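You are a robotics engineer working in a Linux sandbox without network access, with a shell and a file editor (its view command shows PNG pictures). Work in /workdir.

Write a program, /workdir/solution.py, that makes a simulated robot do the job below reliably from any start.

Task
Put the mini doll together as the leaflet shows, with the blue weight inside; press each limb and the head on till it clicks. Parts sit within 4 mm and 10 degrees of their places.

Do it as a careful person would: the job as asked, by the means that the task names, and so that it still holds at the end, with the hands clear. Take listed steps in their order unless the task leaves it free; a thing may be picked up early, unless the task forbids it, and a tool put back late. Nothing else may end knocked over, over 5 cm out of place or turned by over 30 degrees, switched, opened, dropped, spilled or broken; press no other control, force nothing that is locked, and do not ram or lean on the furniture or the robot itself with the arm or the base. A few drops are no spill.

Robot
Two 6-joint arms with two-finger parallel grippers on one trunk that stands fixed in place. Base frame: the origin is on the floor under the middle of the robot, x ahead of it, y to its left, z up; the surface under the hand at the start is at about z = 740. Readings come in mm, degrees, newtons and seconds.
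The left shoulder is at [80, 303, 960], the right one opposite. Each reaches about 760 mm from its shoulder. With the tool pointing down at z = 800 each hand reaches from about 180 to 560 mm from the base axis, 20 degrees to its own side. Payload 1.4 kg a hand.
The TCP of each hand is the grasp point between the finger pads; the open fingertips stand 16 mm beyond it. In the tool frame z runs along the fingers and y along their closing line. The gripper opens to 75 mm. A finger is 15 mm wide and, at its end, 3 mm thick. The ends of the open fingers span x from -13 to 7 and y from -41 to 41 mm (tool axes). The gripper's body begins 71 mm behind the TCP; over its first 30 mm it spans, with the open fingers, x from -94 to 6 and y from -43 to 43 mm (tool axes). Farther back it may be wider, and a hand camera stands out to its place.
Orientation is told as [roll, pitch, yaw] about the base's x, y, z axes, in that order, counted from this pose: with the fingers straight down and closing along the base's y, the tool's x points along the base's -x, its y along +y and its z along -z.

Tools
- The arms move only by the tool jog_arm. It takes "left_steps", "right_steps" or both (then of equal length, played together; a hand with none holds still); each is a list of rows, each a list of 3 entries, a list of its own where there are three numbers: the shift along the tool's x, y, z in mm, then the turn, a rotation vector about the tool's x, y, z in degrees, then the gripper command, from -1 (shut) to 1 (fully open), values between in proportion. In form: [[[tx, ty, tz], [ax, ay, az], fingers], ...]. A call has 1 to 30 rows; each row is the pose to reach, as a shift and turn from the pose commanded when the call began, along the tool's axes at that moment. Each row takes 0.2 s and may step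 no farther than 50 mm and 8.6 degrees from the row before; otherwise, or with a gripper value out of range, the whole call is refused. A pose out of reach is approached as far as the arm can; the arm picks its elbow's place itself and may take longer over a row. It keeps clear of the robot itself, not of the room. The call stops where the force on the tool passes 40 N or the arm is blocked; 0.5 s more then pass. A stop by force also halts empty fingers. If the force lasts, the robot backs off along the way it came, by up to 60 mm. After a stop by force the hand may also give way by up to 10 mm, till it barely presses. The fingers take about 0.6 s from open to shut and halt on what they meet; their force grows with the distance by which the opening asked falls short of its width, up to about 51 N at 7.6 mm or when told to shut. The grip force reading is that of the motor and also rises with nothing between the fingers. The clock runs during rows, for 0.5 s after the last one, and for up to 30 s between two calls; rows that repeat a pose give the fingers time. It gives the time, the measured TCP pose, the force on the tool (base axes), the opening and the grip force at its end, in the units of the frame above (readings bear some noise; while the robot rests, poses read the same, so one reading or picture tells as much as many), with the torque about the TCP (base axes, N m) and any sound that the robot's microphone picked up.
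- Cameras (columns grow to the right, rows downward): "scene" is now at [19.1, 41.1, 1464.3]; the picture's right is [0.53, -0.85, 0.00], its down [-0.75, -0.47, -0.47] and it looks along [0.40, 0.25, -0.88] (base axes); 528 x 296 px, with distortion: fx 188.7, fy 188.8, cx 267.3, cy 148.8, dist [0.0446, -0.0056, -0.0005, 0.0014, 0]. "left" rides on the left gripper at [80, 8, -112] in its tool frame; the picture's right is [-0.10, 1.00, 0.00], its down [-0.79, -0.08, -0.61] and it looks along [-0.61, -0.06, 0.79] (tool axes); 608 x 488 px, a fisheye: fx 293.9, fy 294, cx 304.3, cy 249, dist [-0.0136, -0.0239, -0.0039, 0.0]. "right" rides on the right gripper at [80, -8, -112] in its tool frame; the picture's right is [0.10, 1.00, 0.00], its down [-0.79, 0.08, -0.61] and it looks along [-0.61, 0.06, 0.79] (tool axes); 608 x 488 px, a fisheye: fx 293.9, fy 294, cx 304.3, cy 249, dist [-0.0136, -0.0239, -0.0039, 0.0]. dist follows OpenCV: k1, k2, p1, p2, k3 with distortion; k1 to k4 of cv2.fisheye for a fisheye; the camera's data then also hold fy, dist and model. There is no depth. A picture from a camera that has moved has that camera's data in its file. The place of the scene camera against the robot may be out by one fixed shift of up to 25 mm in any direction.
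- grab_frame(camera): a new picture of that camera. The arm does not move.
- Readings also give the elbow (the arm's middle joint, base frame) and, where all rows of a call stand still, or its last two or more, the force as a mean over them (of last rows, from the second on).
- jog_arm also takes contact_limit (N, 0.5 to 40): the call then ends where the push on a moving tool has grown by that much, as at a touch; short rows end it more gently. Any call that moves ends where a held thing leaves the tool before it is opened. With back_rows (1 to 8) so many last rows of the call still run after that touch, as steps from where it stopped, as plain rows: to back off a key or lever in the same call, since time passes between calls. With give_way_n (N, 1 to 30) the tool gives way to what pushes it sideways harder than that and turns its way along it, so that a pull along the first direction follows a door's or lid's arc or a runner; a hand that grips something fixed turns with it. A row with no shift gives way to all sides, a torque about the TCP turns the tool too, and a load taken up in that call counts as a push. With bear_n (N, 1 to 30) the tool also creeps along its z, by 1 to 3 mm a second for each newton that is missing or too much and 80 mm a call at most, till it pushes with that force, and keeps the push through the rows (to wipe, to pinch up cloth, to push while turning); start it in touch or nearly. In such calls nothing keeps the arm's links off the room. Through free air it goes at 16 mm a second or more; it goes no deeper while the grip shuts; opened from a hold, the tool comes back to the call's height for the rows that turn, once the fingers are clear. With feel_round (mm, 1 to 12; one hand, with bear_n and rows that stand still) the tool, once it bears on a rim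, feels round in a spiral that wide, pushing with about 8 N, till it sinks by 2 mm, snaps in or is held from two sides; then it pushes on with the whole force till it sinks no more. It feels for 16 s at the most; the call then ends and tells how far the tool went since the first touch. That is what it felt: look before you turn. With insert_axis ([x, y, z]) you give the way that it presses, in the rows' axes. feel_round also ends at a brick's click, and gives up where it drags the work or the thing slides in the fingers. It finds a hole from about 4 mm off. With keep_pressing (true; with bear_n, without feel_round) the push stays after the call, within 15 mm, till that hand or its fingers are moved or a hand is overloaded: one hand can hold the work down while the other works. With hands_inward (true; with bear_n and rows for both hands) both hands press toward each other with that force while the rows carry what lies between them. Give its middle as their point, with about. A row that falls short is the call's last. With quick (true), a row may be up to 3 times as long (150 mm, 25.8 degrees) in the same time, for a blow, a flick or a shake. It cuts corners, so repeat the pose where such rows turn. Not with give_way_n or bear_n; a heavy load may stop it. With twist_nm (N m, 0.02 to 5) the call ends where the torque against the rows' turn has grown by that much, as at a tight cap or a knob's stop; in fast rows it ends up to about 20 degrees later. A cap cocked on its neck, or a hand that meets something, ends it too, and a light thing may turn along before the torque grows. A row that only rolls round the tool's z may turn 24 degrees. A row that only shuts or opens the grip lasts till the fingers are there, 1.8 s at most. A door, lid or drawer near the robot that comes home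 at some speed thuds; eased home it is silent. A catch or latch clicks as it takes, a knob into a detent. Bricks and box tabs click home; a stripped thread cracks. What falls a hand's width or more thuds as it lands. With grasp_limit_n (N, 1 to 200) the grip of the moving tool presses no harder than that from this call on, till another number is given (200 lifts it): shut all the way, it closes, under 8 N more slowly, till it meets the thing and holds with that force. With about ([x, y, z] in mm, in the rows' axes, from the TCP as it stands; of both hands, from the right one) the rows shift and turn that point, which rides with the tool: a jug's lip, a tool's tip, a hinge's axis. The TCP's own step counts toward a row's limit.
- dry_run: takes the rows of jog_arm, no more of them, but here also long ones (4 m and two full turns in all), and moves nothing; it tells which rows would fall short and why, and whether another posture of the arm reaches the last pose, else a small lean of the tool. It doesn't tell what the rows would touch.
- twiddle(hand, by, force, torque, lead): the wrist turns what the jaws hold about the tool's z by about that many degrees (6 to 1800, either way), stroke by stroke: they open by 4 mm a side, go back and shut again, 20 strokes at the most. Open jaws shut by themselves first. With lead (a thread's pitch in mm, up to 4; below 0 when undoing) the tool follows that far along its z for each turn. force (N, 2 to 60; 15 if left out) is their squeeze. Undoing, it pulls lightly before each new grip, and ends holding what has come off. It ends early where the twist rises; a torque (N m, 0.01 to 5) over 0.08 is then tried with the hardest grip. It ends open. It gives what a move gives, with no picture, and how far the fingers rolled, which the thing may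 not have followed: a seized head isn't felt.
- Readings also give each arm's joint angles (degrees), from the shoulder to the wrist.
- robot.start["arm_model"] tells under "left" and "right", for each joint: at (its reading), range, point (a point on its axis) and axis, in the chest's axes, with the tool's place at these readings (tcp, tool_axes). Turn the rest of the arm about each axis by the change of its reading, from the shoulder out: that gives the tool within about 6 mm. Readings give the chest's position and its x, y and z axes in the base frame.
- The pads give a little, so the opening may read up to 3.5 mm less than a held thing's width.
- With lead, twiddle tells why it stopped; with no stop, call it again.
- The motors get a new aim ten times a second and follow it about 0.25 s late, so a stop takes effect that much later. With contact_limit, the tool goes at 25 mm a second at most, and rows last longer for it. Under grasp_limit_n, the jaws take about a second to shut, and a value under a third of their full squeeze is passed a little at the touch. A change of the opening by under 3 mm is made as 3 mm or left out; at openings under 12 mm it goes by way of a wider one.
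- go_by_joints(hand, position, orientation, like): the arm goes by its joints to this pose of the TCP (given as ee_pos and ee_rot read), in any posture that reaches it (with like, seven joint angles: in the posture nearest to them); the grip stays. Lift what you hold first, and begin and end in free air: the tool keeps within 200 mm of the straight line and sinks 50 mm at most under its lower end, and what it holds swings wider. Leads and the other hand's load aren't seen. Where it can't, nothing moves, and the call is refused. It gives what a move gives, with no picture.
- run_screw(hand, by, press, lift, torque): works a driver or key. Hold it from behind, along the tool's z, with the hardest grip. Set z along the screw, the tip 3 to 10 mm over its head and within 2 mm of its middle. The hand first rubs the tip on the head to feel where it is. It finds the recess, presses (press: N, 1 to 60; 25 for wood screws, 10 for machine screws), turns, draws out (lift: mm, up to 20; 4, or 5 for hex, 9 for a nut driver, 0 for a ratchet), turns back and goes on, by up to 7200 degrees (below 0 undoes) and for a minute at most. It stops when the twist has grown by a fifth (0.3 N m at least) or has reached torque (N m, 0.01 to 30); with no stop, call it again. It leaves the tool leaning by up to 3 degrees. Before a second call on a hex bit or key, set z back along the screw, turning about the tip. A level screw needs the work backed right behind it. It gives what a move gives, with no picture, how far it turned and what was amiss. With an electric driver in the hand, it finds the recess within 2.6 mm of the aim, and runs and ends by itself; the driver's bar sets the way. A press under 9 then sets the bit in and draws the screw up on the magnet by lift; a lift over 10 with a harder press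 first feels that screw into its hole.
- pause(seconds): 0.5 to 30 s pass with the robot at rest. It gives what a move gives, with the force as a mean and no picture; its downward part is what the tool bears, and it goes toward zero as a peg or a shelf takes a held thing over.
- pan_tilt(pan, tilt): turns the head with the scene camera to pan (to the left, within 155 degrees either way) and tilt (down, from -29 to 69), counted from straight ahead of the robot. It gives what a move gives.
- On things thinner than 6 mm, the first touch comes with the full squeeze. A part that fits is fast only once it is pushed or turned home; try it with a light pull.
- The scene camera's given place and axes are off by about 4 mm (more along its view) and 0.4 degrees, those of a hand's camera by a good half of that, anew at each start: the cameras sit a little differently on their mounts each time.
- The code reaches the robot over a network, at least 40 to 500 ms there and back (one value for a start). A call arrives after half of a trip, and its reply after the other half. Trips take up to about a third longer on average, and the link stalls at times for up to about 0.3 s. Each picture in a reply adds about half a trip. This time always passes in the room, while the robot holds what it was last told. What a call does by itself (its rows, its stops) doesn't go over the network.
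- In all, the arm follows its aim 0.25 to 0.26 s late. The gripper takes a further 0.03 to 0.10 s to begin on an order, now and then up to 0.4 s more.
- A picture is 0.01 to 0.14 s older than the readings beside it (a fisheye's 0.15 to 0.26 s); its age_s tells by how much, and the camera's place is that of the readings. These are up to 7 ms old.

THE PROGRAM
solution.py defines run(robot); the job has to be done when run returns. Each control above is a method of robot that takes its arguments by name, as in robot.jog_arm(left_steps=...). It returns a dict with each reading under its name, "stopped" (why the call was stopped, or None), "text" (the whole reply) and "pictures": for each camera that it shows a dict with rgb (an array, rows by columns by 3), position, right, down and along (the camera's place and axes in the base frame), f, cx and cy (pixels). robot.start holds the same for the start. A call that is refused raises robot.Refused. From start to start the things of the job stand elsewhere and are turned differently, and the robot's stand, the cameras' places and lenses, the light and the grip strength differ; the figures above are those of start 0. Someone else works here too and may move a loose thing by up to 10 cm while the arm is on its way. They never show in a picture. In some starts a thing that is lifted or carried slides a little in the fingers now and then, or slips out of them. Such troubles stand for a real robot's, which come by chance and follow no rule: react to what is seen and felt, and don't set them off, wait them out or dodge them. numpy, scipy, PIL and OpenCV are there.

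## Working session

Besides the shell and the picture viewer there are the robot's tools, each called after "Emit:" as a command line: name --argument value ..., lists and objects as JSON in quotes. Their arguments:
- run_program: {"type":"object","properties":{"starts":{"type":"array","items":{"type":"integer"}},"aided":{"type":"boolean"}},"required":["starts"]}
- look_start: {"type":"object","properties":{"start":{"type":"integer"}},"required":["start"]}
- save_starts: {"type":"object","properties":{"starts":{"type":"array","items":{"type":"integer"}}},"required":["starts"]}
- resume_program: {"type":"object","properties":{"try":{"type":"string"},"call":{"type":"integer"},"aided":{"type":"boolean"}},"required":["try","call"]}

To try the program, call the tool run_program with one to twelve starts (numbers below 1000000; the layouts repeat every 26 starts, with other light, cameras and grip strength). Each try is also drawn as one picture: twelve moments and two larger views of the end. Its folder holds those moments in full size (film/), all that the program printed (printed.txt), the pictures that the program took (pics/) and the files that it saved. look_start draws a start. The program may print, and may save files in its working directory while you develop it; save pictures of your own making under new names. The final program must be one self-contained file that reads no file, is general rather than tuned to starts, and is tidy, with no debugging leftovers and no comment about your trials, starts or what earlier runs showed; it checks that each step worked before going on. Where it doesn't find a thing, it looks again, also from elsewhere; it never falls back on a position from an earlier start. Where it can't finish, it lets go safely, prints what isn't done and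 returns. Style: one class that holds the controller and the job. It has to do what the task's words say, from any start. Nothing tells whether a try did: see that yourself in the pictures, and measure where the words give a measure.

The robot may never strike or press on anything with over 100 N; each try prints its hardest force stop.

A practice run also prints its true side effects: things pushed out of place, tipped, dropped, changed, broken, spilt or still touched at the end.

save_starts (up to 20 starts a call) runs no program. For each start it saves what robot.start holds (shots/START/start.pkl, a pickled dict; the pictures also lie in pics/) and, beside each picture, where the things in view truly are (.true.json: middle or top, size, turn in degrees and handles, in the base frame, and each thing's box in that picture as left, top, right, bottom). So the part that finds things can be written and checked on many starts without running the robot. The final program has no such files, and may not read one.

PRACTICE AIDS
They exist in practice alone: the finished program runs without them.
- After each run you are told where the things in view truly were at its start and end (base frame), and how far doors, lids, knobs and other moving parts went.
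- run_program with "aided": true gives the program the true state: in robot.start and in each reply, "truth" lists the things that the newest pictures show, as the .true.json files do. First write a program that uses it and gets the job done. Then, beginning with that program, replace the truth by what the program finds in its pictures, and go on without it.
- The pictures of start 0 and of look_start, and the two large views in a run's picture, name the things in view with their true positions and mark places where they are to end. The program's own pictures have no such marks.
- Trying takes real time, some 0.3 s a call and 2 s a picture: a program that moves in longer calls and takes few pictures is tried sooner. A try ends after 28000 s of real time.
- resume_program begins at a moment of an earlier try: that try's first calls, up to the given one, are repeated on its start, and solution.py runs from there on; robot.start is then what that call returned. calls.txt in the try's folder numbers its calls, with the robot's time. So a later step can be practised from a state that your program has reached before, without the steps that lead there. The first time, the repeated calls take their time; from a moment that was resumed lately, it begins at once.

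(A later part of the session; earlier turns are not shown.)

Emit:
run_program --starts '[0,1,2,3,4,5,6,7,8,9,10,11]' --aided true

```text
start 0: the program ran to its end; ended at 36 s after 27 calls; force stops 0; side effects: none; picture: runs/025_start0/film.png
truly, at the start (base frame, mm): mini doll torso middle [356.0, 137.0, 788.0], turned 31.0 degrees; body weight middle [318.0, 423.0, 781.0], turned 127.0 degrees; mini doll leg middle [373.0, 279.0, 758.0], turned -21.0 degrees; mini doll leg middle [387.0, -19.0, 758.0], turned 19.0 degrees; mini doll arm middle [528.0, 319.0, 750.0], turned -172.0 degrees; mini doll arm middle [573.0, 56.0, 750.0], turned -159.0 degrees; mini doll head middle [477.0, 162.0, 774.0], turned -143.0 degrees; magnetic soother middle [275.0, 152.0, 748.0], turned -89.0 degrees
truly, at the end (base frame, mm): mini doll torso middle [356.0, 137.0, 788.0], turned 31.0 degrees; body weight middle [318.0, 423.0, 781.0], turned 127.0 degrees; mini doll leg middle [373.0, 279.0, 758.0], turned -21.0 degrees; mini doll leg middle [387.0, -19.0, 758.0], turned 19.0 degrees; mini doll arm middle [528.0, 319.0, 750.0], turned -172.0 degrees; mini doll arm middle [573.0, 56.0, 750.0], turned -159.0 degrees; mini doll head middle [477.0, 162.0, 774.0], turned -143.0 degrees; magnetic soother middle [275.0, 152.0, 748.0], turned -89.0 degrees; pink baby t-shirt middle [484.0, -450.0, 742.0], its own corners (two of the hem, then the upper outer ends) [[317.0, -603.0, 742.0], [288.0, -335.0, 745.0], [549.0, -232.0, 743.0], [593.0, -648.0, 743.0]], the middle of its top edge [643.0, -433.0, 742.0], 100% lying open

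start 1: the program ran to its end; ended at 41 s after 27 calls; force stops 0; side effects: none; picture: runs/025_start1/film.png
truly, at the start (base frame, mm): mini doll torso middle [461.0, 117.0, 788.0], turned 145.0 degrees; body weight middle [426.0, 59.0, 781.0], turned 68.0 degrees; mini doll leg middle [330.0, 115.0, 758.0], turned 80.0 degrees; mini doll leg middle [597.0, -57.0, 758.0], turned 70.0 degrees; mini doll arm middle [459.0, 245.0, 750.0], turned -102.0 degrees; mini doll arm middle [511.0, 25.0, 750.0], turned -137.0 degrees; mini doll head middle [654.0, -128.0, 774.0], turned -146.0 degrees; magnetic soother middle [606.0, 50.0, 748.0], turned 26.0 degrees
truly, at the end (base frame, mm): mini doll torso middle [461.0, 117.0, 788.0], turned 145.0 degrees; body weight middle [426.0, 59.0, 781.0], turned 68.0 degrees; mini doll leg middle [330.0, 115.0, 758.0], turned 80.0 degrees; mini doll leg middle [597.0, -57.0, 758.0], turned 70.0 degrees; mini doll arm middle [459.0, 245.0, 750.0], turned -102.0 degrees; mini doll arm middle [511.0, 25.0, 750.0], turned -137.0 degrees; mini doll head middle [654.0, -128.0, 774.0], turned -146.0 degrees; magnetic soother middle [606.0, 50.0, 748.0], turned 26.0 degrees

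start 2: the program ran to its end; ended at 40 s after 27 calls; force stops 0; side effects: none; picture: runs/025_start2/film.png
truly, at the start (base frame, mm): mini doll torso middle [526.0, 49.0, 788.0], turned 124.0 degrees; body weight middle [664.0, 341.0, 781.0], turned -163.0 degrees; mini doll leg middle [545.0, 288.0, 758.0], turned 10.0 degrees; mini doll leg middle [515.0, -74.0, 758.0], turned 2.0 degrees; mini doll arm middle [631.0, 152.0, 750.0], turned -179.0 degrees; mini doll arm middle [620.0, -111.0, 750.0], turned -172.0 degrees; mini doll head middle [510.0, -201.0, 774.0], turned 9.0 degrees; magnetic soother middle [411.0, 132.0, 748.0], turned 30.0 degrees; pink baby t-shirt middle [584.0, -550.0, 742.0], its own corners (two of the hem, then the upper outer ends) [[417.0, -703.0, 742.0], [388.0, -435.0, 745.0], [649.0, -332.0, 743.0], [693.0, -748.0, 743.0]], the middle of its top edge [743.0, -533.0, 742.0], 100% lying open
truly, at the end (base frame, mm): mini doll torso middle [526.0, 49.0, 788.0], turned 124.0 degrees; body weight middle [664.0, 341.0, 781.0], turned -163.0 degrees; mini doll leg middle [545.0, 288.0, 758.0], turned 10.0 degrees; mini doll leg middle [515.0, -74.0, 758.0], turned 2.0 degrees; mini doll arm middle [631.0, 152.0, 750.0], turned -179.0 degrees; mini doll arm middle [620.0, -111.0, 750.0], turned -172.0 degrees; mini doll head middle [510.0, -201.0, 774.0], turned 9.0 degrees; magnetic soother middle [411.0, 132.0, 748.0], turned 30.0 degrees; pink baby t-shirt middle [584.0, -550.0, 742.0], its own corners (two of the hem, then the upper outer ends) [[417.0, -703.0, 742.0], [388.0, -435.0, 745.0], [649.0, -332.0, 743.0], [693.0, -748.0, 743.0]], the middle of its top edge [743.0, -533.0, 742.0],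 100% lying open

start 3: the program ran to its end; ended at 36 s after 27 calls; force stops 0; side effects: none; picture: runs/025_start3/film.png
truly, at the start (base frame, mm): mini doll torso middle [467.0, 197.0, 788.0], turned -101.0 degrees; body weight middle [239.0, 188.0, 781.0], turned -147.0 degrees; mini doll leg middle [301.0, 143.0, 758.0], turned 9.0 degrees; mini doll leg middle [267.0, -153.0, 758.0], turned 36.0 degrees; mini doll arm middle [372.0, 1.0, 750.0], turned -176.0 degrees; mini doll arm middle [441.0, -109.0, 750.0], turned 179.0 degrees; mini doll head middle [383.0, -374.0, 774.0], turned -130.0 degrees; magnetic soother middle [274.0, -285.0, 748.0], turned 61.0 degrees; pink baby t-shirt middle [433.0, -650.0, 742.0], its own corners (two of the hem, then the upper outer ends) [[266.0, -803.0, 742.0], [238.0, -535.0, 745.0], [499.0, -433.0, 743.0], [542.0, -849.0, 743.0]], the middle of its top edge [593.0, -633.0, 742.0], 100% lying open; leaflet middle [652.0, 34.0, 873.0], turned -100.0 degrees
truly, at the end (base frame, mm): mini doll torso middle [467.0, 197.0, 788.0], turned -101.0 degrees; body weight middle [239.0, 188.0, 781.0], turned -147.0 degrees; mini doll leg middle [301.0, 143.0, 758.0], turned 9.0 degrees; mini doll leg middle [267.0, -153.0, 758.0], turned 36.0 degrees; mini doll arm middle [372.0, 1.0, 750.0], turned -176.0 degrees; mini doll arm middle [441.0, -109.0, 750.0], turned 179.0 degrees; mini doll head middle [383.0, -374.0, 774.0], turned -130.0 degrees; magnetic soother middle [274.0, -285.0, 748.0], turned 61.0 degrees; pink baby t-shirt middle [433.0, -650.0, 742.0], its own corners (two of the hem, then the upper outer ends) [[266.0, -803.0, 742.0], [238.0, -535.0, 745.0], [499.0, -433.0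, 743.0], [542.0, -849.0, 743.0]], the middle of its top edge [593.0, -633.0, 742.0], 100% lying open

start 4: the program ran to its end; ended at 39 s after 28 calls; force stops 0; side effects: none; picture: runs/025_start4/film.png
truly, at the start (base frame, mm): mini doll torso middle [396.0, 417.0, 788.0], turned 50.0 degrees; body weight middle [649.0, 274.0, 781.0], turned 123.0 degrees; mini doll leg middle [377.0, 256.0, 758.0], turned 36.0 degrees; mini doll leg middle [425.0, -18.0, 758.0], turned 35.0 degrees; mini doll arm middle [516.0, 342.0, 750.0], turned -176.0 degrees; mini doll arm middle [632.0, 107.0, 750.0], turned 159.0 degrees; mini doll head middle [517.0, 125.0, 774.0], turned 57.0 degrees; magnetic soother middle [583.0, 32.0, 748.0], turned 74.0 degrees; pink baby t-shirt middle [534.0, -450.0, 742.0], its own corners (two of the hem, then the upper outer ends) [[367.0, -603.0, 742.0], [338.0, -335.0, 745.0], [599.0, -232.0, 743.0], [643.0, -648.0, 743.0]], the middle of its top edge [693.0, -433.0, 742.0], 100% lying open
truly, at the end (base frame, mm): mini doll torso middle [396.0, 417.0, 788.0], turned 50.0 degrees; body weight middle [649.0, 274.0, 781.0], turned 123.0 degrees; mini doll leg middle [377.0, 256.0, 758.0], turned 36.0 degrees; mini doll leg middle [425.0, -18.0, 758.0], turned 35.0 degrees; mini doll arm middle [516.0, 342.0, 750.0], turned -176.0 degrees; mini doll arm middle [632.0, 107.0, 750.0], turned 159.0 degrees; mini doll head middle [517.0, 125.0, 774.0], turned 57.0 degrees; magnetic soother middle [583.0, 32.0, 748.0], turned 74.0 degrees; pink baby t-shirt middle [534.0, -450.0, 742.0], its own corners (two of the hem, then the upper outer ends) [[367.0, -603.0, 742.0], [338.0, -335.0, 745.0], [599.0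, -232.0, 743.0], [643.0, -648.0, 743.0]], the middle of its top edge [693.0, -433.0, 742.0], 100% lying open

start 5: the program ran to its end; ended at 34 s after 27 calls; force stops 0; side effects: none; picture: runs/025_start5/film.png
truly, at the start (base frame, mm): mini doll torso middle [438.0, 81.0, 788.0], turned 97.0 degrees; body weight middle [536.0, 220.0, 781.0], turned 90.0 degrees; mini doll leg middle [306.0, 114.0, 758.0], turned 82.0 degrees; mini doll leg middle [467.0, -34.0, 758.0], turned 24.0 degrees; mini doll arm middle [360.0, 236.0, 750.0], turned -128.0 degrees; mini doll arm middle [650.0, 68.0, 750.0], turned -170.0 degrees; mini doll head middle [705.0, -42.0, 774.0], turned 91.0 degrees; magnetic soother middle [655.0, -134.0, 748.0], turned -170.0 degrees
truly, at the end (base frame, mm): mini doll torso middle [438.0, 81.0, 788.0], turned 97.0 degrees; body weight middle [536.0, 220.0, 781.0], turned 90.0 degrees; mini doll leg middle [306.0, 114.0, 758.0], turned 82.0 degrees; mini doll leg middle [467.0, -34.0, 758.0], turned 24.0 degrees; mini doll arm middle [360.0, 236.0, 750.0], turned -128.0 degrees; mini doll arm middle [650.0, 68.0, 750.0], turned -170.0 degrees; mini doll head middle [705.0, -42.0, 774.0], turned 91.0 degrees; magnetic soother middle [655.0, -134.0, 748.0], turned -170.0 degrees

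start 6: the program ran to its end; ended at 36 s after 27 calls; force stops 0; side effects: none; picture: runs/025_start6/film.png
truly, at the start (base frame, mm): mini doll torso middle [329.0, 128.0, 788.0], turned -139.0 degrees; body weight middle [442.0, 182.0, 781.0], turned 114.0 degrees; mini doll leg middle [433.0, 126.0, 758.0], turned -11.0 degrees; mini doll leg middle [321.0, 38.0, 758.0], turned -23.0 degrees; mini doll arm middle [577.0, 182.0, 750.0], turned -153.0 degrees; mini doll arm middle [562.0, -45.0, 750.0], turned 148.0 degrees; mini doll head middle [493.0, -136.0, 774.0], turned -100.0 degrees; magnetic soother middle [499.0, 34.0, 748.0], turned 77.0 degrees
truly, at the end (base frame, mm): mini doll torso middle [329.0, 128.0, 788.0], turned -139.0 degrees; body weight middle [442.0, 182.0, 781.0], turned 114.0 degrees; mini doll leg middle [433.0, 126.0, 758.0], turned -11.0 degrees; mini doll leg middle [321.0, 38.0, 758.0], turned -23.0 degrees; mini doll arm middle [577.0, 182.0, 750.0], turned -153.0 degrees; mini doll arm middle [562.0, -45.0, 750.0], turned 148.0 degrees; mini doll head middle [493.0, -136.0, 774.0], turned -100.0 degrees; magnetic soother middle [499.0, 34.0, 748.0], turned 77.0 degrees; pink baby t-shirt middle [484.0, -500.0, 742.0], its own corners (two of the hem, then the upper outer ends) [[317.0, -653.0, 742.0], [288.0, -385.0, 745.0], [549.0, -282.0, 743.0], [593.0, -698.0, 743.0]], the middle of its top edge [643.0, -483.0, 742.0], 100% lying open

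start 7: the program ran to its end; ended at 40 s after 27 calls; force stops 0; side effects: none; picture: runs/025_start7/film.png
truly, at the start (base frame, mm): mini doll torso middle [534.0, 263.0, 788.0], turned 5.0 degrees; body weight middle [709.0, 36.0, 781.0], turned -56.0 degrees; mini doll leg middle [474.0, 166.0, 758.0], turned -1.0 degrees; mini doll leg middle [496.0, -18.0, 758.0], turned -1.0 degrees; mini doll arm middle [630.0, 239.0, 750.0], turned 154.0 degrees; mini doll arm middle [700.0, -58.0, 750.0], turned -148.0 degrees; mini doll head middle [681.0, -245.0, 774.0], turned -63.0 degrees; pink baby t-shirt middle [633.0, -550.0, 742.0], its own corners (two of the hem, then the upper outer ends) [[466.0, -703.0, 742.0], [438.0, -435.0, 745.0], [699.0, -333.0, 743.0], [743.0, -749.0, 743.0]], the middle of its top edge [793.0, -533.0, 742.0], 100% lying open
truly, at the end (base frame, mm): mini doll torso middle [534.0, 263.0, 788.0], turned 5.0 degrees; body weight middle [709.0, 36.0, 781.0], turned -56.0 degrees; mini doll leg middle [474.0, 166.0, 758.0], turned -1.0 degrees; mini doll leg middle [496.0, -18.0, 758.0], turned -1.0 degrees; mini doll arm middle [630.0, 239.0, 750.0], turned 154.0 degrees; mini doll arm middle [700.0, -58.0, 750.0], turned -148.0 degrees; mini doll head middle [681.0, -245.0, 774.0], turned -63.0 degrees; magnetic soother middle [608.0, -69.0, 748.0], turned 106.0 degrees; pink baby t-shirt middle [633.0, -550.0, 742.0], its own corners (two of the hem, then the upper outer ends) [[466.0, -703.0, 742.0], [438.0, -435.0, 745.0], [699.0, -333.0, 743.0], [743.0, -749.0, 743.0]], the middle of its top edge [793.0, -533.0, 742.0], 100% lying open

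start 8: the program ran to its end; ended at 33 s after 27 calls; force stops 0; side effects: none; picture: runs/025_start8/film.png
truly, at the start (base frame, mm): mini doll torso middle [381.0, 165.0, 788.0], turned 102.0 degrees; body weight middle [510.0, 328.0, 781.0], turned 147.0 degrees; mini doll leg middle [485.0, 267.0, 758.0], turned 17.0 degrees; mini doll leg middle [504.0, 48.0, 758.0], turned -4.0 degrees; mini doll arm middle [603.0, 143.0, 750.0], turned -167.0 degrees; mini doll arm middle [632.0, 32.0, 750.0], turned 161.0 degrees; mini doll head middle [645.0, -178.0, 774.0], turned -25.0 degrees; magnetic soother middle [421.0, 62.0, 748.0], turned -82.0 degrees
truly, at the end (base frame, mm): mini doll torso middle [381.0, 165.0, 788.0], turned 102.0 degrees; body weight middle [510.0, 328.0, 781.0], turned 147.0 degrees; mini doll leg middle [485.0, 267.0, 758.0], turned 17.0 degrees; mini doll leg middle [504.0, 48.0, 758.0], turned -4.0 degrees; mini doll arm middle [603.0, 143.0, 750.0], turned -167.0 degrees; mini doll arm middle [632.0, 32.0, 750.0], turned 161.0 degrees; mini doll head middle [645.0, -178.0, 774.0], turned -25.0 degrees; magnetic soother middle [421.0, 62.0, 748.0], turned -82.0 degrees

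start 9: the program ran to its end; ended at 37 s after 27 calls; force stops 0; side effects: none; picture: runs/025_start9/film.png
truly, at the start (base frame, mm): mini doll torso middle [519.0, -178.0, 788.0], turned -174.0 degrees; body weight middle [483.0, -23.0, 781.0], turned 114.0 degrees; mini doll leg middle [531.0, 257.0, 758.0], turned 31.0 degrees; mini doll leg middle [616.0, -183.0, 758.0], turned 41.0 degrees; mini doll arm middle [539.0, 170.0, 750.0], turned -145.0 degrees; mini doll arm middle [626.0, -83.0, 750.0], turned -168.0 degrees; mini doll head middle [600.0, -282.0, 774.0], turned -57.0 degrees
truly, at the end (base frame, mm): mini doll torso middle [519.0, -178.0, 788.0], turned -174.0 degrees; body weight middle [483.0, -23.0, 781.0], turned 114.0 degrees; mini doll leg middle [531.0, 257.0, 758.0], turned 31.0 degrees; mini doll leg middle [616.0, -183.0, 758.0], turned 41.0 degrees; mini doll arm middle [539.0, 170.0, 750.0], turned -145.0 degrees; mini doll arm middle [626.0, -83.0, 750.0], turned -168.0 degrees; mini doll head middle [600.0, -282.0, 774.0], turned -57.0 degrees; magnetic soother middle [631.0, 80.0, 748.0], turned -54.0 degrees

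start 10: the program ran to its end; ended at 35 s after 27 calls; force stops 0; side effects: none; picture: runs/025_start10/film.png
truly, at the start (base frame, mm): mini doll torso middle [464.0, 153.0, 788.0], turned -141.0 degrees; body weight middle [543.0, 154.0, 781.0], turned -44.0 degrees; mini doll leg middle [435.0, 289.0, 758.0], turned 23.0 degrees; mini doll leg middle [455.0, -4.0, 758.0], turned 14.0 degrees; mini doll arm middle [668.0, 327.0, 750.0], turned -144.0 degrees; mini doll arm middle [552.0, 3.0, 750.0], turned 165.0 degrees; mini doll head middle [646.0, 204.0, 774.0], turned 57.0 degrees; magnetic soother middle [607.0, -91.0, 748.0], turned 166.0 degrees; pink baby t-shirt middle [583.0, -450.0, 742.0], its own corners (two of the hem, then the upper outer ends) [[416.0, -603.0, 742.0], [388.0, -335.0, 745.0], [649.0, -233.0, 743.0], [693.0, -649.0, 743.0]], the middle of its top edge [743.0, -433.0, 742.0], 100% lying open
truly, at the end (base frame, mm): mini doll torso middle [464.0, 153.0, 788.0], turned -141.0 degrees; body weight middle [543.0, 154.0, 781.0], turned -44.0 degrees; mini doll leg middle [435.0, 289.0, 758.0], turned 23.0 degrees; mini doll leg middle [455.0, -4.0, 758.0], turned 14.0 degrees; mini doll arm middle [668.0, 327.0, 750.0], turned -144.0 degrees; mini doll arm middle [552.0, 3.0, 750.0], turned 165.0 degrees; mini doll head middle [646.0, 204.0, 774.0], turned 57.0 degrees; magnetic soother middle [607.0, -91.0, 748.0], turned 166.0 degrees; pink baby t-shirt middle [583.0, -450.0, 742.0], its own corners (two of the hem, then the upper outer ends) [[416.0, -603.0, 742.0], [388.0, -335.0, 745.0], [649.0, -233.0, 743.0], [693.0, -649.0, 743.0]], the middle of its top edge [743.0, -433.0, 742.0], 100%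 lying open

start 11: the program ran to its end; ended at 31 s after 27 calls; force stops 0; side effects: none; picture: runs/025_start11/film.png
truly, at the start (base frame, mm): mini doll torso middle [414.0, 358.0, 788.0], turned 106.0 degrees; body weight middle [448.0, 94.0, 781.0], turned -175.0 degrees; mini doll leg middle [540.0, 321.0, 758.0], turned -21.0 degrees; mini doll leg middle [381.0, -40.0, 758.0], turned 43.0 degrees; mini doll arm middle [476.0, 163.0, 750.0], turned -156.0 degrees; mini doll arm middle [615.0, 56.0, 750.0], turned -167.0 degrees; mini doll head middle [553.0, -160.0, 774.0], turned -105.0 degrees; magnetic soother middle [350.0, 114.0, 748.0], turned 76.0 degrees
truly, at the end (base frame, mm): mini doll torso middle [414.0, 358.0, 788.0], turned 106.0 degrees; body weight middle [448.0, 94.0, 781.0], turned -175.0 degrees; mini doll leg middle [540.0, 321.0, 758.0], turned -21.0 degrees; mini doll leg middle [381.0, -40.0, 758.0], turned 43.0 degrees; mini doll arm middle [476.0, 163.0, 750.0], turned -156.0 degrees; mini doll arm middle [615.0, 56.0, 750.0], turned -167.0 degrees; mini doll head middle [553.0, -160.0, 774.0], turned -105.0 degrees; magnetic soother middle [350.0, 114.0, 748.0], turned 76.0 degrees; pink baby t-shirt middle [533.0, -500.0, 742.0], its own corners (two of the hem, then the upper outer ends) [[366.0, -653.0, 742.0], [338.0, -385.0, 745.0], [599.0, -283.0, 743.0], [643.0, -699.0, 743.0]], the middle of its top edge [693.0, -483.0, 742.0], 100% lying open
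```

```bash
cd /workdir; ls; ls src dev tmp runs; wc -l src/*; cat build.sh; cat resume.sh
```

```text
build.sh
dbg
dev
pics
resume.sh
runs
shots
solution.py
src
start0
tmp
dev:
ba.py
base.py
e1.py
e2.py
e3.py
e4.py
e5.py
e6.py
eng.py
off.py
sf2.py
shapefit.py
shapes.py
show.py
t1.py
t2.py
t3.py
vis.py

runs:
002_start1
004_start3
005_start0
006_start16
006_start2
007_start16
008_start0
009_start13
010_start13
011_start13
012_start13
013_start13
014_start13
014_start39
014_start65
015_start13
016_start13
017_start13
018_start13
019_start13
020_start13
021_start13
022_start13
023_start13
024_start13
025_start0
025_start1
025_start10
025_start11
025_start2
025_start3
025_start4
025_start5
025_start6
025_start7
025_start8
025_start9

src:
a_geometry.py
b_models.py
c_vision.py
d_core.py
e10.py
e11.py
e12.py
e13.py
e7.py
e8.py
e9.py
x_dev.py
z_blob.py

tmp:
a.png
b.png
ba.pkl
c.png
c.py
f.py
h.py
head.pkl
k.py
kin.pkl
kin.py
kin0.py
lay.py
layouts.pkl
poses.pkl
t.py
   187 src/a_geometry.py
   173 src/b_models.py
   208 src/c_vision.py
   303 src/d_core.py
    26 src/e10.py
    19 src/e11.py
    37 src/e12.py
    16 src/e13.py
    63 src/e7.py
    17 src/e8.py
    74 src/e9.py
    81 src/x_dev.py
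     3 src/z_blob.py
  1207 total
#!/bin/sh
cd /workdir/src; cat a_geometry.py b_models.py c_vision.py d_core.py $(ls [e-w]_*.py 2>/dev/null) "$@" > ../solution.py
#!/bin/sh
# resume.sh RUN STATE files...
r=$(ls -d runs/$1* | head -1); f=$(find $r -name "$2.pkl" | head -1); shift; shift
python3 -c "import base64,zlib;print('\nimport base64,zlib\nBLOB=zlib.decompress(base64.b64decode(%r))'%base64.b64encode(zlib.compress(open('$f','rb').read())).decode())" > src/z_blob.py
./build.sh x_dev.py z_blob.py "$@"
```

```bash
cd /workdir; cat src/a_geometry.py src/b_models.py
```

```text
"""Puts the mini doll together: weight, legs, arms, head and soother.

Millimetres, degrees and newtons throughout. A pose is a 4 x 4 matrix, a twist
is a shift followed by a rotation vector.
"""
from types import SimpleNamespace as Record

import cv2
import numpy as np
from scipy import ndimage
from scipy.interpolate import PchipInterpolator
from scipy.spatial import ConvexHull

RAD = np.pi / 180
TABLE = 740.0
UP = np.array([0.0, 0.0, 1.0])


# ------------------------------------------------------------------ geometry

def norm(v):
    return np.linalg.norm(v, axis=-1)


def unit(v):
    return np.asarray(v, float) / (norm(v)[..., None] + 1e-12)


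def wrap(angle):
    return (angle + 180) % 360 - 180


def azimuth(v):
    return np.arctan2(v[..., 1], v[..., 0]) / RAD


def turn(axis, angle):
    """Pose(s) of a rotation about the x (0), y (1) or z (2) axis."""
    angle = np.asarray(angle, float) * RAD
    i, j = (axis + 1) % 3, (axis + 2) % 3
    m = np.zeros(angle.shape + (4, 4))
    m[..., axis, axis] = m[..., 3, 3] = 1
    m[..., i, i] = m[..., j, j] = np.cos(angle)
    m[..., j, i] = np.sin(angle)
    m[..., i, j] = -np.sin(angle)
    return m


def shift(*p):
    """Pose(s) of a shift, given as one vector or as x, y, z."""
    p = np.asarray(p[0], float) if len(p) == 1 else np.stack(np.broadcast_arrays(*p), -1)
    m = np.zeros(p.shape[:-1] + (4, 4)) + np.eye(4)
    m[..., :3, 3] = p
    return m


def inverse(m):
    return np.linalg.inv(m)


def apply(m, p):
    return np.asarray(p, float) @ np.swapaxes(m[..., :3, :3], -1, -2) + (
        m[..., None, :3, 3] if np.ndim(p) > 1 else m[..., :3, 3])


def pose_of(twist):
    m = shift(twist[:3])
    m[:3, :3] = cv2.Rodrigues(np.asarray(twist[3:], float) * RAD)[0]
    return m


def twist_of(m):
    return np.r_[m[:3, 3], cv2.Rodrigues(m[:3, :3].copy())[0].ravel() / RAD]


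def about(centre, twist):
    """Pose that shifts a point and turns about it."""
    return shift(centre) @ pose_of(twist) @ shift(-np.asarray(centre))


def twist_about(centre, m):
    return twist_of(shift(-np.asarray(centre)) @ m @ shift(centre))


def adjoint(m):
    """Takes twists from the frame m to the frame in which m is given."""
    a = np.zeros((6, 6))
    a[:3, :3] = a[3:, 3:] = m[:3, :3]
    a[:3, 3:] = np.cross(m[:3, 3], m[:3, :3].T).T * RAD
    return a


def between(a, b, n):
    """n poses on the straight way from a to b, ending at b."""
    step = twist_of(inverse(a) @ b)
    return np.array([a @ pose_of(step * k / n) for k in range(1, n + 1)])


# ------------------------------------------------------------------ the arms

SIDE = {"left": 1, "right": -1}
OTHER = {"left": "right", "right": "left"}
DOWN = np.diag([-1.0, 1.0, -1.0, 1.0])
JOINT_LOW = np.array([-148, -88, 18, -88, 2, -118.0])
JOINT_HIGH = np.array([173, 118, 175, 88, 178, 118.0])
STIFFNESS = np.array([80, 80, 80, 10, 10, 10.0]) * RAD     # N m per degree
DEAD_BAND = np.array([0.25, 0.5, 0.45, 0.35, 0.42, 0.33])     # lag of a joint by friction
WRIST_TO_TCP = np.array([44, 0, 166.3])
OPEN = 75.0


def tool_pose(point, tilt, heading):
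    """Fingers down, tilted towards the heading, closing level across it."""
    return shift(point) @ turn(2, heading) @ turn(1, -np.asarray(tilt)) @ DOWN


def links(hand, q):
    """Frames of the six joints and of the tool."""
    s, q = SIDE[hand], np.moveaxis(np.asarray(q, float), -1, 0)
    frames = [shift(60, 300 * s, 960) @ turn(2, -s * q[0])]
    for step in (shift(20, 0, 0) @ turn(1, q[1]), shift(0, 0, 264) @ turn(1, q[2] - 90),
                 shift(245, 0, 60) @ turn(1, q[3] - 90),
                 shift(0, 0, -74) @ turn(0, s * (q[4] - 90)), turn(2, s * q[5]),
                 DOWN @ shift(WRIST_TO_TCP)):
        frames.append(frames[-1] @ step)
    return frames


def forward(hand, q):
    return links(hand, q)[-1]


def joint_twists(hand, q):
    """Twist about the base's origin of a degree of each joint, as columns."""
    s = SIDE[hand]
    frames = links(hand, q)
    axes = np.array([f[:3, i] * sign for f, i, sign in
                     zip(frames, (2, 1, 1, 1, 0, 2), (-s, 1, 1, 1, s, s))])
    points = np.array([f[:3, 3] for f in frames[:6]])
    return np.hstack([np.cross(points, axes) * RAD, axes]).T


def backward(hand, tool):
    """Joint angles for the tool pose(s); out of reach, the elbow comes out below its limit."""
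    s = SIDE[hand]
    wrist = apply(tool, -WRIST_TO_TCP) - [60, 300 * s, 960]
    swing = azimuth(wrist)
    r = turn(2, -swing) @ tool @ DOWN
    pitch = np.arctan2(r[..., 0, 2], r[..., 2, 2])
    x = np.hypot(wrist[..., 0], wrist[..., 1]) + 74 * np.sin(pitch) - 20
    z = wrist[..., 2] + 74 * np.cos(pitch)
    upper, lower = 264, np.hypot(245, 60)
    bend = np.arccos(np.clip((x * x + z * z - upper ** 2 - lower ** 2) / (2 * upper * lower), -1, 1))
    q2 = (np.arctan2(x, z) - np.arctan2(lower * np.sin(bend), upper + lower * np.cos(bend))) / RAD
    q3 = (bend + np.arctan2(60, 245)) / RAD
    return np.stack([-s * swing, q2, q3, wrap(pitch / RAD - q2 - q3 + 180),
                     90 - s * np.arcsin(np.clip(r[..., 1, 2], -1, 1)) / RAD,
                     s * np.arctan2(r[..., 1, 0], r[..., 1, 1]) / RAD], -1)


def joint_margin(q):
    return np.minimum(q - JOINT_LOW, JOINT_HIGH - q).min(-1)


def hand_balls(opening):
    """Balls (x, y, z, radius) in the tool frame that cover the hand; the fingers come first."""
    finger = [(4, 1.5, 12.5, 3.6), (3, 2, 7, 4.2), (-2, 2, 7, 4.2), (2.5, 2.5, 0, 4.8), (-6, 2.5, 0, 5.5),
              (2, 3, -9, 5.5), (-6, 3, -9, 6), (-14, 3, -9, 6), (1, 4.5, -20, 7), (-11, 4.5, -20, 7.5),
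              (-22, 4, -20, 7), (-1, 7, -33, 9), (-17, 7, -33, 10), (-33, 6, -33, 9), (-3, 11, -50, 12),
              (-24, 11, -50, 13), (-46, 9, -48, 11), (-66, 9, -56, 10), (-86, 9, -62, 10),
              (-4, 11, -65, 11), (-26, 11, -65, 12), (-48, 11, -65, 12)]
    balls = [(x, s * (y + opening / 2), z, r) for s in (1, -1) for x, y, z, r in finger]
    balls += [(x, y, -80, 16) for x in (-8, -32, -56, -80) for y in (-32, -11, 11, 32)]
    balls += [(-44, 0, z, 33) for z in (-105, -135, -165)] + [(-85, 0, -103, 24)]
    balls += [(83, 0, -116, 22), (58, 0, -122, 11), (38, 0, -124, 11), (16, 0, -126, 12), (-4, 0, -128, 12)]
    return np.array(balls, float)


def hand_hulls(opening):
    """Planes of the convex pieces of the hand that can hide things, in the tool frame."""
    pieces = [[(x, y, z) for x in (-94, 8) for y in (-50, 50) for z in (-57, -95)],
              [(x, y, z) for x in (-80, -12) for y in (-32, 32) for z in (-95, -230)],
              [(x, y, z) for x in (-20, 72) for y in (-10, 10) for z in (-115, -135)]]
    edge = [(8.5, 17.5, 4), (-2, 17.5, 4), (8.5, -10, 9), (8.5, -57, 25), (-68, -57, 22)]
    for s in (1, -1):
        pieces.append([(x, s * (opening / 2 + y), z) for x, z, thick in edge for y in (-1, thick)])
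    return [ConvexHull(p).equations for p in pieces]


# ------------------------------------------------------- shapes of the parts
# The torso, head, weight and soother stand on their origin, with x to the doll's
# front. A limb has its origin in the mouth of its socket, x away from the torso.

SKIN, WHITE, HAIR, BLUE, TEAL, HOLE = range(1, 7)
VOXEL = 0.7


def smooth(rows, n):
    k = np.arange(len(rows))
    return PchipInterpolator(k, np.asarray(rows, float))(np.linspace(0, k[-1], n * k[-1] + 1))


def loft(centres, u, v, n):
    """Closed grid of points through rings with these centres and half axes."""
    a = np.arange(n)[:, None] * 2 * np.pi / n
    grid = centres[:, None] + (1 + (np.pi / n) ** 2 / 3) * (np.cos(a) * u[:, None] + np.sin(a) * v[:, None])
    ends = [centres[i] + (grid[i] - centres[i]) * 0.01 for i in (0, -1)]
    return np.concatenate([ends[0][None], grid, ends[1][None]])


def lathe(rows, n):
    """Rings about z from rows of z, half x[, half y[, centre x]]."""
    rows = np.asarray(rows, float).T
    zero = 0 * rows[0]
    return loft(np.c_[rows[3] if len(rows) > 3 else zero, zero, rows[0]],
                np.c_[rows[1], zero, zero], np.c_[zero, rows[min(2, len(rows) - 1)], zero], n)


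def egg(centre, radii, n=20):
    a = np.linspace(0.12, np.pi - 0.12, n // 2 + 1)
    return lathe(np.c_[-np.cos(a), np.sin(a)], n) * radii + centre


def stud(seat, radius):
    """A flat boss with its white peg."""
    rows = [(-10, radius), (-5, radius), (-2.5, radius), (-0.6, radius), (0, radius - 0.6),
            (0, 4.62), (2.4, 4.6), (4.8, 4.6), (7.1, 3.3)]
    return apply(seat @ turn(1, 90), lathe(rows, 28)), [SKIN] * 6 + [WHITE] * 4


HIP = {s: shift(24.55, 15.8 * s, 14.8) @ turn(2, 22.25 * s) for s in (1, -1)}
SHOULDER = {s: shift(2.94, 28.15 * s, 67.9) @ turn(2, 76.64 * s) for s in (1, -1)}


def torso_shape():
    nappy = smooth([(2, 22.83, 25.82), (9.9, 24.13, 27.95), (17.9, 24.79, 28.53),
                    (26.8, 25.75, 29.13), (35.68, 24.98, 28.96)], 3)
    chest = smooth([(35.98, 24.73, 28.31), (44.7, 24.11, 28.04), (55.6, 23.45, 27.19),
                    (66.5, 22.52, 26.55), (74.5, 21.98, 24.87), (80.4, 21.29, 22.99),
                    (85.4, 18.1, 18.48), (88.4, 16.29, 16.03)], 3)
    neck = [(91.4, 13.73, 13.73), (94.3, 13.73, 13.73), (95.3, 12.22, 12.22), (95.3, 11.13, 11.13)]
    body = lathe(np.vstack([nappy, chest, neck]), 72)
    colours = [WHITE] * (len(nappy) + 1) + [SKIN] * (len(chest) + 3) + [HOLE]
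    return ([(body, colours)] + [stud(seat, 12.24) for seat in HIP.values()]
            + [stud(seat, 10.26) for seat in SHOULDER.values()])


def leg_shape():
    rows = smooth([(0, 13.6, 13.63, 0), (6.9, 13.83, 13.85, 0), (14.7, 13.86, 13.92, -0.09),
                   (23.6, 13.69, 13.6, -0.12), (32.4, 12.25, 12.33, -0.85), (41.3, 11.32, 11.08, -1.95),
                   (49.2, 10.56, 10.59, -3), (57, 9.33, 9.26, -3.88), (64.9, 8.02, 7.97, -4.9),
                   (72.7, 7.09, 7.06, -5.77)], 4)
    shank = apply(turn(1, 90) @ turn(2, 180), lathe(np.vstack([(0, 4.8, 4.8, 0), rows]), 40))
    return [(shank, [HOLE] + [SKIN] * (len(rows) + 1)),
            (egg((74.24, 0, 3.31), (6.27, 8.66, 16.88), 32), SKIN),
            (egg((75.12, 0, 15.84), (2.98, 8.43, 4.53), 16), SKIN)]


def arm_shape(side):
    rows = smooth([(0, 0, 0, 10.65, 10.68, 0), (7.25, 0, 0, 10.73, 10.82, 0),
                   (14.49, -0.09, 0.04, 10.97, 10.87, 2), (21.74, 0.67, 0.07, 10.52, 10.46, 12),
                   (29.2, 3.01, 0.11, 10.12, 9.94, 40), (29.61, 6.16, 0.24, 9.83, 9.68, 68),
                   (32.79, 18.63, 0.59, 8.42, 8.25, 78), (35.37, 27.95, 0.86, 7.46, 7.16, 80),
                   (36.46, 36.23, 1.29, 6.94, 6.67, 80), (36.36, 41.49, 1.44, 7.05, 8.04, 80)], 4)
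    rows = np.vstack([(0, 0, 0, 4.8, 4.8, 0), rows])
    bend, zero = rows[:, 5] * RAD, 0 * rows[:, 0]
    limb = loft(rows[:, :3], np.c_[-np.sin(bend), np.cos(bend), zero] * rows[:, 3:4],
                np.c_[zero, zero, rows[:, 4]], 36)
    pieces = [(limb, [HOLE] + [SKIN] * len(rows)),
              (egg((36.41, 41.98, 1.39), (7.03, 8.98, 7.89)), SKIN),
              (egg((36.15, 48.15, 1.68), (5.22, 2.28, 9.05)), SKIN),
              (egg((31.09, 44.75, 2.11), (3.77, 2.57, 5.21)), SKIN)]
    return [(grid * [1, -side, 1], colour) for grid, colour in pieces]


def head_shape():
    ball = egg((0, 0, 0), (1, 1, 1), 72)
    x, y, z = np.moveaxis(ball, 2, 0)
    bulge = -0.16 * x * z - 0.55 * z * (1 - z * z) - 0.08 * x * y * y + 0.6 * z * y * y
    skull = ball * ((29.93, 27.18, 30.61) + bulge[..., None]) + (1.12, 0, 36.43)
    pieces = [(lathe(np.c_[[0, 4, 8, 12, 17], np.linspace(17.72, 18.6, 5)], 48), SKIN), (skull, HAIR),
              (egg((9.14, 0, 22.37), (20.44, 22.37, 20.6), 48), SKIN),
              (egg((17.79, 0, 10.72), (6.76, 8.56, 8.96), 24), SKIN),
              (egg((28.52, 0, 27.36), (5.27, 4.53, 3.39), 16), SKIN),
              (egg((32.08, 0, 17.85), (2.96, 4.81, 2.63), 16), SKIN)]
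    for s in (1, -1):
        pieces += [(egg((16.36, 10.66 * s, 21.24), (11.3, 10.26, 11.69), 24), SKIN),
                   (egg((0, 27 * s, 29.83), (4.78, 3.17, 7.06), 24), SKIN)]
    return pieces


def weight_shape():
    return [(lathe([(0, 9.4)] + [(z, 10.35) for z in np.linspace(1, 79.9, 21)] + [(80.9, 9.4)], 36), BLUE)]


def soother_shape():
    return [(lathe([(0, 10), (1.8, 10.16), (3.4, 6.8), (4.8, 4.55), (9.7, 4.3), (14.5, 4.1)], 32), TEAL)]


def mesh_edges(grid, colours):
    """Per edge: middle, the normals and colours of its two faces, length, way across it."""
    beside = np.roll(grid, -1, 1)
    normal = unit(np.cross(beside[1:] - grid[:-1], grid[1:] - beside[:-1]))
    centre = (grid[1:] + grid[:-1] + beside[1:] + beside[:-1]) / 4
    normal *= np.sign(((centre - centre.mean((0, 1))) * normal).sum())
    along = [(grid[1:] + grid[:-1]) / 2, np.roll(normal, 1, 1), normal, colours, colours,
             norm(grid[1:] - grid[:-1]), centre - np.roll(centre, 1, 1)]
    around = [(grid + beside)[1:-1] / 2, normal[:-1], normal[1:], colours[:-1], colours[1:],
              norm(beside - grid)[1:-1], centre[1:] - centre[:-1]]
    return [np.concatenate([x.reshape(-1, *x.shape[2:]) for x in pair]) for pair in zip(along, around)]


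def fill_voxels(model, grid, colours):
    points, labels = [], []
    closed = np.concatenate([grid, grid[:, :1]], 1)
    for a, b, colour in zip(closed, closed[1:], colours[:, 0]):
        band = np.linspace(a, b, int(norm(b - a).max() / VOXEL * 2) + 2)
        steps = int(norm(np.diff(band, axis=1)).max() / VOXEL * 2) + 2
        points.append(np.linspace(band[:, :-1], band[:, 1:], steps).reshape(-1, 3))
        labels.append(np.full(len(points[-1]), colour))
    index = ((np.concatenate(points) - model.corner) / VOXEL).astype(int)
    low, high = index.min(0) - 1, index.max(0) + 2
    piece = np.zeros(high - low, np.uint8)
    piece[tuple((index - low).T)] = np.concatenate(labels)
    piece[ndimage.binary_fill_holes(piece > 0) & (piece == 0)] = np.bincount(colours.ravel()).argmax()
    room = model.voxels[tuple(map(slice, low, high))]
    room[room == 0] = piece[room == 0]


def build_model(pieces, balls):
    """Edges for the outline, voxels for what a part hides, balls for keeping clear of it."""
    pieces = [(grid, np.broadcast_to(np.reshape(colour, (-1, 1)), (len(grid) - 1, grid.shape[1])))
              for grid, colour in pieces]
    columns = [np.concatenate(c) for c in zip(*[mesh_edges(*piece) for piece in pieces])]
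    model = Record(**dict(zip(("point", "normal1", "normal2", "colour1", "colour2", "length", "across"), columns)))
    low, high = model.point.min(0), model.point.max(0)
    model.middle, model.corner = (low + high) / 2, low - 3
    model.radius = norm(model.point - model.middle).max() + 1
    model.voxels = np.zeros(np.ceil((high - low + 6) / VOXEL).astype(int), np.uint8)
    for piece in pieces:
        fill_voxels(model, *piece)
    model.balls = np.array(balls, float)
    return model


def build_models():
    pegs = [(*apply(seat, (2, 0, 0)), 6) for seat in (*HIP.values(), *SHOULDER.values())]
    models = {
        "torso": build_model(torso_shape(), [(0, y, z, r) for y in (-4, 4) for z, r in
                                             ((14, 25), (30, 26), (50, 24), (68, 22))] + [(0, 0, 85, 16)] + pegs),
        "leg": build_model(leg_shape(), [(6, 0, 0, 14), (21, 0, 0, 14), (36, 0, -1, 12), (49, 0, -3, 11),
                                         (61, 0, -4, 9), (73, 0, -4, 9), (74, 0, 11, 9)]),
        "head": build_model(head_shape(), [(1, 0, 36, 31), (0, 0, 8, 19), (16, 0, 20, 19)]),
        "weight": build_model(weight_shape(), [(0, 0, z, 11.5) for z in np.linspace(7, 74, 6)]),
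        "soother": build_model(soother_shape(), [(0, 0, 2, 10), (0, 0, 10, 5)])}
    for name, s in SIDE.items():
        models[name + " arm"] = build_model(arm_shape(s), [
            (5, 0, 0, 11), (16, 0, 0, 11), (28, -3 * s, 0, 10.5), (32, -16 * s, 0, 9),
            (35, -29 * s, 1, 8), (36, -42 * s, 1, 9)])
    return models
```

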